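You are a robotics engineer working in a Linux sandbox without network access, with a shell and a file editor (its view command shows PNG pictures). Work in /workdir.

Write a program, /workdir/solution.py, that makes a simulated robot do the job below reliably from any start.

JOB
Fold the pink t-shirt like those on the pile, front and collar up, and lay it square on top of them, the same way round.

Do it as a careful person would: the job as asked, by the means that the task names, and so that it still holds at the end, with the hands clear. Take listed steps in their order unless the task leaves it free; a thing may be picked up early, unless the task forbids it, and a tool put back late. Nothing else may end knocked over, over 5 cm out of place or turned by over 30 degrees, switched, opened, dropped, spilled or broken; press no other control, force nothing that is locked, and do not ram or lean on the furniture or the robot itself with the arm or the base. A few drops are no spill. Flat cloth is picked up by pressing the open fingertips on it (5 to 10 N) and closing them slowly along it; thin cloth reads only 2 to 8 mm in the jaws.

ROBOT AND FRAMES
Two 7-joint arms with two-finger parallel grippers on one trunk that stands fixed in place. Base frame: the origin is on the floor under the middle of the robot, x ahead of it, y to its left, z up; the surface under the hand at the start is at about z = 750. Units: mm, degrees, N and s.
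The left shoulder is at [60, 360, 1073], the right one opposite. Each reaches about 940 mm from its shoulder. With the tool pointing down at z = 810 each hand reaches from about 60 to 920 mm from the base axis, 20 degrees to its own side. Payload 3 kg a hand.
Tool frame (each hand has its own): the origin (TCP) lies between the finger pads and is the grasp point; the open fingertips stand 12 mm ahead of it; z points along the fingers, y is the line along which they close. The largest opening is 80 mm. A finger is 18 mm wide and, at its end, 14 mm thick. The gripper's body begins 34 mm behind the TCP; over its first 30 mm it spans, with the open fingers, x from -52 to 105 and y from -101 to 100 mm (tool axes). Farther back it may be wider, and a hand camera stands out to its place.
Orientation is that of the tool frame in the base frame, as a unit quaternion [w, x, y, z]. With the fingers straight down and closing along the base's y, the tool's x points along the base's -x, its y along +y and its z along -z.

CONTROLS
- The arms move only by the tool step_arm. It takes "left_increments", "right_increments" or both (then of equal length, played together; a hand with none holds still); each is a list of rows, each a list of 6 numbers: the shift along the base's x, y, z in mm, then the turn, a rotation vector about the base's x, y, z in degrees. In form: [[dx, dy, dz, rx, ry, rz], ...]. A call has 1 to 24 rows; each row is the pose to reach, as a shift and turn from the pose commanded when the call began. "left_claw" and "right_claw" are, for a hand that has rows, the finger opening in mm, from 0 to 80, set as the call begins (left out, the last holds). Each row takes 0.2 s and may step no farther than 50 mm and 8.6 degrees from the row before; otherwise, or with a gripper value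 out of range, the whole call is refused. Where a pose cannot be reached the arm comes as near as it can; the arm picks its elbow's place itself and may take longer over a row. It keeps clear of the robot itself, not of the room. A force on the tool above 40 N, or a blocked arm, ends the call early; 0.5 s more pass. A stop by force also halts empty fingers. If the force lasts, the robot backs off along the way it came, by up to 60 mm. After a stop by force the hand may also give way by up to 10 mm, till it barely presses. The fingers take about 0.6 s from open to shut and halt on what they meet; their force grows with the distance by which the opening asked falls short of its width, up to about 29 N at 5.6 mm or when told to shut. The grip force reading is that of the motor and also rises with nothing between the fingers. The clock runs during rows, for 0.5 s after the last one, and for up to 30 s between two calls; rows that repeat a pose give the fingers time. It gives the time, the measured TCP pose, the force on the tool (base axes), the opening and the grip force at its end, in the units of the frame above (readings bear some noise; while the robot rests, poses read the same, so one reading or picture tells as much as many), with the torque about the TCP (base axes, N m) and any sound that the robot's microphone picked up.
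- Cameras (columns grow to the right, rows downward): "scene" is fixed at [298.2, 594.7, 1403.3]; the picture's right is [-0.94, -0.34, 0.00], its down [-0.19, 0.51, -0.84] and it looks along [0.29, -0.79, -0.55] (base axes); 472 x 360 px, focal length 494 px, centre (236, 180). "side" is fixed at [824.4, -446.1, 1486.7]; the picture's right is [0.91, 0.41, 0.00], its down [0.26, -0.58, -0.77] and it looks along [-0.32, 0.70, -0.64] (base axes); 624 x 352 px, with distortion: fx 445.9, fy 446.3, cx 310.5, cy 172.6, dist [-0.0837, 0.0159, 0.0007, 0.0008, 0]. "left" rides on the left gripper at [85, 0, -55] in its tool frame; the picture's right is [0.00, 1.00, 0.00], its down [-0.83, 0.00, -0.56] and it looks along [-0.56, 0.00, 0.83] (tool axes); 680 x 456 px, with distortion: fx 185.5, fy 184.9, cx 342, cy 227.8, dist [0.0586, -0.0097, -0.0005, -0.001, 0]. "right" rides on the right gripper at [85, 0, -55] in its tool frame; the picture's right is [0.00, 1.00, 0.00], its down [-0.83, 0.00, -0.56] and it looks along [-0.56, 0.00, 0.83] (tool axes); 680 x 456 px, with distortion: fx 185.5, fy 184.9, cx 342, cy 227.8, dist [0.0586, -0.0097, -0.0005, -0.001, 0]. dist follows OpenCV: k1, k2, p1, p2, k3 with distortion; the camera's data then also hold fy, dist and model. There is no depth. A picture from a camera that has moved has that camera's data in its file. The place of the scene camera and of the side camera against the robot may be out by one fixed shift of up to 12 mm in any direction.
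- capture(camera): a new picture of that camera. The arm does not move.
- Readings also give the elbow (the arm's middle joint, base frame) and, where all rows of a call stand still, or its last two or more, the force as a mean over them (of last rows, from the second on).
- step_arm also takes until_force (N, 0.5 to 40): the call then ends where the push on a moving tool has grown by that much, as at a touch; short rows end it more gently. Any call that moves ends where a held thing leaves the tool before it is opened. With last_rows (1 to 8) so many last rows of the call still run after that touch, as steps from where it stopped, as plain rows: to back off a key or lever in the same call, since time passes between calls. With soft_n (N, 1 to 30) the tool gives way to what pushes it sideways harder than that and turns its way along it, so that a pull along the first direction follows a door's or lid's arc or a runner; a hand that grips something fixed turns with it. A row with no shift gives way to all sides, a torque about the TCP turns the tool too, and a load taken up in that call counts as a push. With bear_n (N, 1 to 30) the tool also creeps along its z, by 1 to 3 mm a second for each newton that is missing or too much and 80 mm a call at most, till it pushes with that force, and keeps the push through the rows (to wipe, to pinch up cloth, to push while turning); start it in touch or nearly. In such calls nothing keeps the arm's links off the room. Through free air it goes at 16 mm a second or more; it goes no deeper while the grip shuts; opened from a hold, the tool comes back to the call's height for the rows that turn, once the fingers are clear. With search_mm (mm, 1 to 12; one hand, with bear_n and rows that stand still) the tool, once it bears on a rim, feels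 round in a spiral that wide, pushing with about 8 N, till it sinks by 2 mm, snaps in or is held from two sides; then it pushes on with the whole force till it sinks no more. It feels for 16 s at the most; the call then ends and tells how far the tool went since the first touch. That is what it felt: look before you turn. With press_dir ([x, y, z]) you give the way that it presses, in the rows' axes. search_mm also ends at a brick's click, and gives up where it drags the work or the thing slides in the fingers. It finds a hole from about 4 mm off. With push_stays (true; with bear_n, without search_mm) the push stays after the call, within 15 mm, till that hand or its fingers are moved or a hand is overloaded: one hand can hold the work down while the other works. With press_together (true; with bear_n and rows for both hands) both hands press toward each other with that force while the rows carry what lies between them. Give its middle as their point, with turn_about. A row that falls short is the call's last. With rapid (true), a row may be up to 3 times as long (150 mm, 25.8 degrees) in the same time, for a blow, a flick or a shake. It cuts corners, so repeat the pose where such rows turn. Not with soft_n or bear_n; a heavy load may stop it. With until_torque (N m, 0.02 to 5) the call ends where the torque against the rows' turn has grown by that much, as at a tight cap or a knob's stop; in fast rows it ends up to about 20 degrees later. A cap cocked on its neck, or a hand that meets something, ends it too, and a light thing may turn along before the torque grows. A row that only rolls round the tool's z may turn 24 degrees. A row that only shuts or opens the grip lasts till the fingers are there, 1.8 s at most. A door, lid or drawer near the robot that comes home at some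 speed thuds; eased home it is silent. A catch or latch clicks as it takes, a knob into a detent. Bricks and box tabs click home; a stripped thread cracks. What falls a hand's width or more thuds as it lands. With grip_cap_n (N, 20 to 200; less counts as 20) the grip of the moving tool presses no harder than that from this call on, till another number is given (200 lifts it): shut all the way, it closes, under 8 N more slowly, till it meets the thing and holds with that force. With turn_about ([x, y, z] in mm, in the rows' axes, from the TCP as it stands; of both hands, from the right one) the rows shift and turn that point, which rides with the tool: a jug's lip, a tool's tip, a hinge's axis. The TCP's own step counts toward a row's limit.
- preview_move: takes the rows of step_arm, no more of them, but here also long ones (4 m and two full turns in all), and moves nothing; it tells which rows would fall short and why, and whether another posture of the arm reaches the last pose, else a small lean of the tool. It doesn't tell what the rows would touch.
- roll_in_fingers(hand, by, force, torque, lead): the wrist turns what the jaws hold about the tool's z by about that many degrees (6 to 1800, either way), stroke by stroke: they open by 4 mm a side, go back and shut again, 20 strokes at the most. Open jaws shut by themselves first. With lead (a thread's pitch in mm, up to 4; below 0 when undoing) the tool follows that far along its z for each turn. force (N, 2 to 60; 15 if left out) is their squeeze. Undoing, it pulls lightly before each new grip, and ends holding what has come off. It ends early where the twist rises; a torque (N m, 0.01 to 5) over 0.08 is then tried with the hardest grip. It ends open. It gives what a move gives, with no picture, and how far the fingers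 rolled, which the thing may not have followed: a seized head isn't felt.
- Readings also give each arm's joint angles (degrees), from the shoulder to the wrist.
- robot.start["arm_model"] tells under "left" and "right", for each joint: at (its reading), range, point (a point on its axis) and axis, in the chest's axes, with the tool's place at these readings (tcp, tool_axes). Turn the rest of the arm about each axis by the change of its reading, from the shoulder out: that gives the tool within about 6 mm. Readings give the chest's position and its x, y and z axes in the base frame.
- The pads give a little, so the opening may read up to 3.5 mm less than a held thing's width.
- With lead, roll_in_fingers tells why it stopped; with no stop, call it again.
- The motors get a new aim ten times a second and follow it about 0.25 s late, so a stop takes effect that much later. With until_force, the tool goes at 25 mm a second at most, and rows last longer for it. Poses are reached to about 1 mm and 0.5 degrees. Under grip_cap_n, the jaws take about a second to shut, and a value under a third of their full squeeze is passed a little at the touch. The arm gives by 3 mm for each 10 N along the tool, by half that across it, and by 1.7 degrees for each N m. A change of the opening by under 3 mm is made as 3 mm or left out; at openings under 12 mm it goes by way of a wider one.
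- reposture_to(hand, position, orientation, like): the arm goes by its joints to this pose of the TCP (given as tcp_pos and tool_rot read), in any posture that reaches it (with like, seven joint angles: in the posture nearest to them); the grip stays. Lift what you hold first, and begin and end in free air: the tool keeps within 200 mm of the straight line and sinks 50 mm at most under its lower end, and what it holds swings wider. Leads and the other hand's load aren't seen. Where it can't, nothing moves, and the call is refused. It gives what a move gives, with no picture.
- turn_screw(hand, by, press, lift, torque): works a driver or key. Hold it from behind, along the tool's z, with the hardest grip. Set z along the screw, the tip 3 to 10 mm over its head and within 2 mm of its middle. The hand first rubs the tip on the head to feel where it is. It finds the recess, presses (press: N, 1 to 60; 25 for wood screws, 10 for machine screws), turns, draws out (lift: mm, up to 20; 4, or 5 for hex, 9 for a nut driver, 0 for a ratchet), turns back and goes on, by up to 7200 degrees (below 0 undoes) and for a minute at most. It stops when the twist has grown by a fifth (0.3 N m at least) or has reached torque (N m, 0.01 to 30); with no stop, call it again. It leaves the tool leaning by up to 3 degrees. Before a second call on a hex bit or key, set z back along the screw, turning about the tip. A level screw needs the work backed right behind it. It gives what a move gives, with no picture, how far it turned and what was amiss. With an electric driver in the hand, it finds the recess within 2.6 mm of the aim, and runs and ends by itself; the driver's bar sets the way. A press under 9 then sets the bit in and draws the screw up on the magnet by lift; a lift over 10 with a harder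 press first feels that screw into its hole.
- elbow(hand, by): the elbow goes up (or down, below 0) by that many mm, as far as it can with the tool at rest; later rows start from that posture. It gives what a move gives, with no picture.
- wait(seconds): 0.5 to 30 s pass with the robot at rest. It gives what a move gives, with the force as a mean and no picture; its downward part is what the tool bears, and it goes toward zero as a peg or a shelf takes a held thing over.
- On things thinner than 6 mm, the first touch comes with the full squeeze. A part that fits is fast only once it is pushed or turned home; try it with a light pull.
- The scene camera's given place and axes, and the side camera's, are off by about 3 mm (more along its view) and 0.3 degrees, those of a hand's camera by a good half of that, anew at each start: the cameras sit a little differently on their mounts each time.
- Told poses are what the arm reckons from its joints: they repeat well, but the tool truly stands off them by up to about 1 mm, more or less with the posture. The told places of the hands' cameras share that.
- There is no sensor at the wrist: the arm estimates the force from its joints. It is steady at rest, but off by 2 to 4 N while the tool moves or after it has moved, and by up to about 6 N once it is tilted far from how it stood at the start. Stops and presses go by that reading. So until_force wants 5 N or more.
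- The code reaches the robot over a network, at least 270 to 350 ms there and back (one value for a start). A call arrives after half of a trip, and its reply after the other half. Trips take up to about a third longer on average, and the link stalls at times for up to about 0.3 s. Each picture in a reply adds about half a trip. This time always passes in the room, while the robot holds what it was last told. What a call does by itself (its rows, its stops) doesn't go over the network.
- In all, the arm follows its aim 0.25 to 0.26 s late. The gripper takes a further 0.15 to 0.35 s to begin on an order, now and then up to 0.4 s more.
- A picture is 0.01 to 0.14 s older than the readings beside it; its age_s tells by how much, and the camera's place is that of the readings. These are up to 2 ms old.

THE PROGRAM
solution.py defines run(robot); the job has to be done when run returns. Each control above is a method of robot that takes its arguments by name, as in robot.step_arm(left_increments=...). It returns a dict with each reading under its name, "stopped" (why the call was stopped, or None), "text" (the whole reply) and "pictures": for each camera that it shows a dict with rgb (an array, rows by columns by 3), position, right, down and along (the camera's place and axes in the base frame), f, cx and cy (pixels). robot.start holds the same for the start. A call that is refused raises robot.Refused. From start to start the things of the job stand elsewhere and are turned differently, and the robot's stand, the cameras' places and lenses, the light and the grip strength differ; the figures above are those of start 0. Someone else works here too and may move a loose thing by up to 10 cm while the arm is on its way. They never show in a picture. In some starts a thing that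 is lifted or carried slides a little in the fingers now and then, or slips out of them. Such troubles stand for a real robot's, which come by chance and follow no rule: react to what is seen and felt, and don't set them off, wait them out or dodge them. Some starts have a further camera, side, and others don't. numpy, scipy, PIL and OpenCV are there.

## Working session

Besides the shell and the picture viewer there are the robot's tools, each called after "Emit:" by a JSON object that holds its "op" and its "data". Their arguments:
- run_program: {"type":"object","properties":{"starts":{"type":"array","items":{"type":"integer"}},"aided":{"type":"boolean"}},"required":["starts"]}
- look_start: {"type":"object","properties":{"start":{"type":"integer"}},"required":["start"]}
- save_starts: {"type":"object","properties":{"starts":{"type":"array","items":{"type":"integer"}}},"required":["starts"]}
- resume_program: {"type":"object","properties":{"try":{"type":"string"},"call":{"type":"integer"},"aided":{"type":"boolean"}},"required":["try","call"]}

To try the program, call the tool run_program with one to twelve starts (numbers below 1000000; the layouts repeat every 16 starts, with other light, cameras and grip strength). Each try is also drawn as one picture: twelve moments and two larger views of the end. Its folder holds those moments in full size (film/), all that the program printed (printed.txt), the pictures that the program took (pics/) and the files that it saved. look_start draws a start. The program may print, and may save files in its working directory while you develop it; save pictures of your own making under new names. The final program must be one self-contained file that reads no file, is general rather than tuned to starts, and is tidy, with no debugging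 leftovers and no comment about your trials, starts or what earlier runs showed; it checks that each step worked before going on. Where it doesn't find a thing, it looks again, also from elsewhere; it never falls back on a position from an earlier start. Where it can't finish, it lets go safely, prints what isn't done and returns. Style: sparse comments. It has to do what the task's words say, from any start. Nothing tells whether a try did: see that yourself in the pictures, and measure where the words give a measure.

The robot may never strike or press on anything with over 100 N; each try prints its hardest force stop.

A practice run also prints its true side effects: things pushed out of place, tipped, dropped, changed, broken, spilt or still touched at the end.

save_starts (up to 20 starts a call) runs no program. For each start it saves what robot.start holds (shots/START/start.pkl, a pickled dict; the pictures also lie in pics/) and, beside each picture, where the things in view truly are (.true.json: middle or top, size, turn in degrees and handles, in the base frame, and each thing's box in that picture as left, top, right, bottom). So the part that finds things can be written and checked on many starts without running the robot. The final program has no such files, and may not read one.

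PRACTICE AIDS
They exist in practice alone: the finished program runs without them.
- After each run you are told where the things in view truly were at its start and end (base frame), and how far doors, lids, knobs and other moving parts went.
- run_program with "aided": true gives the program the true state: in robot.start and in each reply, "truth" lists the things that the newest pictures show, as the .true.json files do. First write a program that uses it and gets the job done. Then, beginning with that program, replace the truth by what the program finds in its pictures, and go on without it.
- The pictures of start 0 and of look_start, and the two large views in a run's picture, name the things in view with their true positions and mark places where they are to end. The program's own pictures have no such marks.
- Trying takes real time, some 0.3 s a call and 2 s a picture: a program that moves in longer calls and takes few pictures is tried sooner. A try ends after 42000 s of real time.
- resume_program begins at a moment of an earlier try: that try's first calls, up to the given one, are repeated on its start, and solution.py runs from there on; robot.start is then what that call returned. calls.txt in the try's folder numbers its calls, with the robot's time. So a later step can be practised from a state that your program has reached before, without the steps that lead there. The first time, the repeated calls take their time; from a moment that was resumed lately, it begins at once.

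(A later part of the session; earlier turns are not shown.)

Emit:
{"op": "run_program", "data": {"starts": [10,11,8,20,27,24,36,46,52], "aided": true}}

```text
start 10: the program ran to its end; ended at 143 s after 62 calls; force stops 0; side effects: none; picture: runs/024_start10/film.png
truly, at the start (base frame, mm): pink t-shirt middle [550.0, -251.0, 772.0], its own corners (two of the hem, then the upper outer ends) [[496.0, -264.0, 753.0], [555.0, -246.0, 752.0], [570.0, -318.0, 751.0], [529.0, -130.0, 752.0]], the middle of its top edge [602.0, -226.0, 752.0], 22% lying open; folded teal t-shirt middle [490.0, -614.0, 781.0], turned -89.0 degrees; folded cream t-shirt middle [500.0, -610.0, 760.0], turned -91.0 degrees
truly, at the end (base frame, mm): pink t-shirt middle [550.0, -251.0, 772.0], its own corners (two of the hem, then the upper outer ends) [[496.0, -264.0, 753.0], [555.0, -246.0, 752.0], [570.0, -318.0, 751.0], [529.0, -130.0, 752.0]], the middle of its top edge [602.0, -226.0, 752.0], 22% lying open; folded teal t-shirt middle [490.0, -614.0, 781.0], turned -89.0 degrees; folded cream t-shirt middle [500.0, -610.0, 760.0], turned -91.0 degrees; perforated press basket middle [555.0, -860.0, 775.0], turned -90.0 degrees; black press plate middle [445.0, -875.0, 765.0], turned -90.0 degrees; pomegranate half middle [340.0, -885.0, 763.0], turned -90.0 degrees; steel juice pan middle [538.0, -975.0, 760.0], turned -90.0 degrees
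done 142 300

start 11: the program ran to its end; ended at 135 s after 62 calls; force stops 0; side effects: none; picture: runs/024_start11/film.png
truly, at the start (base frame, mm): pink t-shirt middle [590.0, -245.0, 772.0], its own corners (two of the hem, then the upper outer ends) [[537.0, -264.0, 753.0], [594.0, -240.0, 752.0], [617.0, -310.0, 751.0], [557.0, -127.0, 752.0]], the middle of its top edge [639.0, -215.0, 752.0], 22% lying open; folded teal t-shirt middle [490.0, -615.0, 781.0], turned -89.0 degrees; folded cream t-shirt middle [500.0, -611.0, 760.0], turned -91.0 degrees
truly, at the end (base frame, mm): pink t-shirt middle [590.0, -245.0, 772.0], its own corners (two of the hem, then the upper outer ends) [[537.0, -264.0, 753.0], [594.0, -240.0, 752.0], [617.0, -310.0, 751.0], [557.0, -127.0, 752.0]], the middle of its top edge [639.0, -215.0, 752.0], 22% lying open; folded teal t-shirt middle [490.0, -615.0, 781.0], turned -89.0 degrees; folded cream t-shirt middle [500.0, -611.0, 760.0], turned -91.0 degrees; perforated press basket middle [555.0, -860.0, 775.0], turned -90.0 degrees; black press plate middle [445.0, -875.0, 765.0], turned -90.0 degrees; pomegranate half middle [340.0, -885.0, 763.0], turned -90.0 degrees; steel juice pan middle [538.0, -975.0, 760.0], turned -90.0 degrees
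truly, parts that move: door lever turns from 0 (shut) to 40 (open) degrees: -0 at the start, -0 to -0 on the way, -0 at the end
done 134 291

start 8: the program ran to its end; ended at 172 s after 74 calls; force stops 0; side effects: none; picture: runs/024_start8/film.png
truly, at the start (base frame, mm): pink t-shirt middle [642.0, 240.0, 772.0], its own corners (two of the hem, then the upper outer ends) [[606.0, 198.0, 753.0], [644.0, 247.0, 752.0], [698.0, 198.0, 751.0], [554.0, 326.0, 751.0]], the middle of its top edge [669.0, 292.0, 752.0], 22% lying open; folded teal t-shirt middle [887.0, -124.0, 781.0], turned -44.0 degrees; folded cream t-shirt middle [891.0, -114.0, 760.0], turned -46.0 degrees
truly, at the end (base frame, mm): pink t-shirt middle [642.0, 240.0, 772.0], its own corners (two of the hem, then the upper outer ends) [[606.0, 198.0, 753.0], [644.0, 247.0, 752.0], [698.0, 198.0, 751.0], [554.0, 326.0, 751.0]], the middle of its top edge [669.0, 292.0, 752.0], 22% lying open; folded teal t-shirt middle [887.0, -124.0, 781.0], turned -44.0 degrees
truly, parts that move: light switch rocker turns from -7 (shut) to 7 (open) degrees: 7 at the start, 7 to 7 on the way, 7 at the end
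done 171 376

start 20: the program ran to its end; ended at 217 s after 89 calls; force stops 0; side effects: none; picture: runs/024_start20/film.png
truly, at the start (base frame, mm): pink t-shirt middle [727.0, 237.0, 772.0], its own corners (two of the hem, then the upper outer ends) [[698.0, 190.0, 753.0], [727.0, 244.0, 752.0], [789.0, 204.0, 751.0], [626.0, 308.0, 752.0]], the middle of its top edge [745.0, 292.0, 752.0], 22% lying open
truly, at the end (base frame, mm): pink t-shirt middle [727.0, 237.0, 772.0], its own corners (two of the hem, then the upper outer ends) [[698.0, 190.0, 753.0], [727.0, 244.0, 752.0], [789.0, 204.0, 751.0], [626.0, 308.0, 752.0]], the middle of its top edge [745.0, 292.0, 752.0], 22% lying open; folded teal t-shirt middle [958.0, -53.0, 781.0], turned -44.0 degrees; folded cream t-shirt middle [962.0, -43.0, 760.0], turned -46.0 degrees
truly, parts that move: light switch rocker turns from -7 (shut) to 7 (open) degrees: 7 at the start, 7 to 7 on the way, 7 at the end
cap 217 460

start 27: the program ran to its end; ended at 212 s after 91 calls; force stops 0; side effects: none; picture: runs/024_start27/film.png
truly, at the start (base frame, mm): pink t-shirt middle [590.0, -245.0, 772.0], its own corners (two of the hem, then the upper outer ends) [[537.0, -264.0, 753.0], [594.0, -240.0, 752.0], [617.0, -310.0, 751.0], [557.0, -126.0, 752.0]], the middle of its top edge [639.0, -214.0, 752.0], 22% lying open; folded teal t-shirt middle [490.0, -614.0, 781.0], turned -89.0 degrees; folded cream t-shirt middle [500.0, -610.0, 760.0], turned -91.0 degrees
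truly, at the end (base frame, mm): pink t-shirt middle [590.0, -245.0, 772.0], its own corners (two of the hem, then the upper outer ends) [[537.0, -264.0, 753.0], [594.0, -240.0, 752.0], [617.0, -310.0, 751.0], [557.0, -126.0, 752.0]], the middle of its top edge [639.0, -214.0, 752.0], 22% lying open; folded teal t-shirt middle [490.0, -614.0, 781.0], turned -89.0 degrees; folded cream t-shirt middle [500.0, -610.0, 760.0], turned -91.0 degrees; perforated press basket middle [555.0, -860.0, 775.0], turned -90.0 degrees; black press plate middle [445.0, -875.0, 765.0], turned -90.0 degrees; pomegranate half middle [340.0, -885.0, 763.0], turned -90.0 degrees; steel juice pan middle [538.0, -975.0, 760.0], turned -90.0 degrees
truly, parts that move: light switch rocker turns from -7 (shut) to 7 (open) degrees: 7 at the start, 7 to 7 on the way, 7 at the end; door lever turns from 0 (shut) to 40 (open) degrees: -0 at the start, -0 to -0 on the way, -0 at the end
done 211 466

start 24: the program ran to its end; ended at 219 s after 92 calls; force stops 0; side effects: none; picture: runs/024_start24/film.png
truly, at the start (base frame, mm): pink t-shirt middle [642.0, 240.0, 772.0], its own corners (two of the hem, then the upper outer ends) [[606.0, 198.0, 753.0], [644.0, 247.0, 752.0], [698.0, 198.0, 751.0], [554.0, 326.0, 751.0]], the middle of its top edge [669.0, 292.0, 752.0], 22% lying open
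truly, at the end (base frame, mm): pink t-shirt middle [642.0, 240.0, 772.0], its own corners (two of the hem, then the upper outer ends) [[606.0, 198.0, 753.0], [644.0, 247.0, 752.0], [698.0, 198.0, 751.0], [554.0, 326.0, 751.0]], the middle of its top edge [669.0, 292.0, 752.0], 22% lying open; folded teal t-shirt middle [887.0, -124.0, 781.0], turned -44.0 degrees; folded cream t-shirt middle [891.0, -114.0, 760.0], turned -46.0 degrees
truly, parts that move: light switch rocker turns from -7 (shut) to 7 (open) degrees: 7 at the start, 7 to 7 on the way, 7 at the end
cap 219 460

start 36: the program ran to its end; ended at 217 s after 97 calls; force stops 0; side effects: none; picture: runs/024_start36/film.png
truly, at the start (base frame, mm): pink t-shirt middle [727.0, 237.0, 772.0], its own corners (two of the hem, then the upper outer ends) [[698.0, 190.0, 753.0], [727.0, 244.0, 752.0], [789.0, 204.0, 751.0], [626.0, 308.0, 752.0]], the middle of its top edge [745.0, 292.0, 752.0], 22% lying open; folded teal t-shirt middle [958.0, -53.0, 781.0], turned -44.0 degrees; light switch rocker middle [838.0, 697.0, 1193.0], turned to 7.0 degrees (shut -7.0, open 7.0); folded cream t-shirt middle [962.0, -43.0, 760.0], turned -46.0 degrees
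truly, at the end (base frame, mm): pink t-shirt middle [727.0, 237.0, 772.0], its own corners (two of the hem, then the upper outer ends) [[698.0, 190.0, 753.0], [727.0, 244.0, 752.0], [789.0, 204.0, 751.0], [626.0, 308.0, 752.0]], the middle of its top edge [745.0, 292.0, 752.0], 22% lying open
truly, parts that move: light switch rocker turns from -7 (shut) to 7 (open) degrees: 7 at the start, 7 to 7 on the way, 7 at the end; door lever turns from 0 (shut) to 40 (open) degrees: -0 at the start, -0 to -0 on the way, -0 at the end
cap 217 467

start 46: the program ran to its end; ended at 222 s after 92 calls; force stops 0; side effects: none; picture: runs/024_start46/film.png
truly, at the start (base frame, mm): pink t-shirt middle [565.0, -161.0, 772.0], its own corners (two of the hem, then the upper outer ends) [[518.0, -190.0, 753.0], [568.0, -154.0, 752.0], [605.0, -218.0, 751.0], [507.0, -52.0, 751.0]], the middle of its top edge [606.0, -120.0, 752.0], 22% lying open; folded teal t-shirt middle [490.0, -614.0, 781.0], turned -89.0 degrees; folded cream t-shirt middle [500.0, -610.0, 760.0], turned -91.0 degrees
truly, at the end (base frame, mm): pink t-shirt middle [565.0, -161.0, 772.0], its own corners (two of the hem, then the upper outer ends) [[518.0, -190.0, 753.0], [568.0, -154.0, 752.0], [605.0, -218.0, 751.0], [507.0, -52.0, 751.0]], the middle of its top edge [606.0, -120.0, 752.0], 22% lying open; folded teal t-shirt middle [490.0, -614.0, 781.0], turned -89.0 degrees; folded cream t-shirt middle [500.0, -610.0, 760.0], turned -91.0 degrees
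truly, parts that move: door lever turns from 0 (shut) to 40 (open) degrees: -0 at the start, -0 to -0 on the way, -0 at the end
cap 222 456

start 52: the program ran to its end; ended at 217 s after 92 calls; force stops 0; side effects: none; picture: runs/024_start52/film.png
truly, at the start (base frame, mm): pink t-shirt middle [727.0, 237.0, 772.0], its own corners (two of the hem, then the upper outer ends) [[698.0, 190.0, 753.0], [727.0, 244.0, 752.0], [789.0, 204.0, 751.0], [626.0, 308.0, 752.0]], the middle of its top edge [745.0, 292.0, 752.0], 22% lying open
truly, at the end (base frame, mm): pink t-shirt middle [727.0, 237.0, 772.0], its own corners (two of the hem, then the upper outer ends) [[698.0, 190.0, 753.0], [727.0, 244.0, 752.0], [789.0, 204.0, 751.0], [626.0, 308.0, 752.0]], the middle of its top edge [745.0, 292.0, 752.0], 22% lying open
truly, parts that move: light switch rocker turns from -7 (shut) to 7 (open) degrees: 7 at the start, 7 to 7 on the way, 7 at the end
cap 217 459
```

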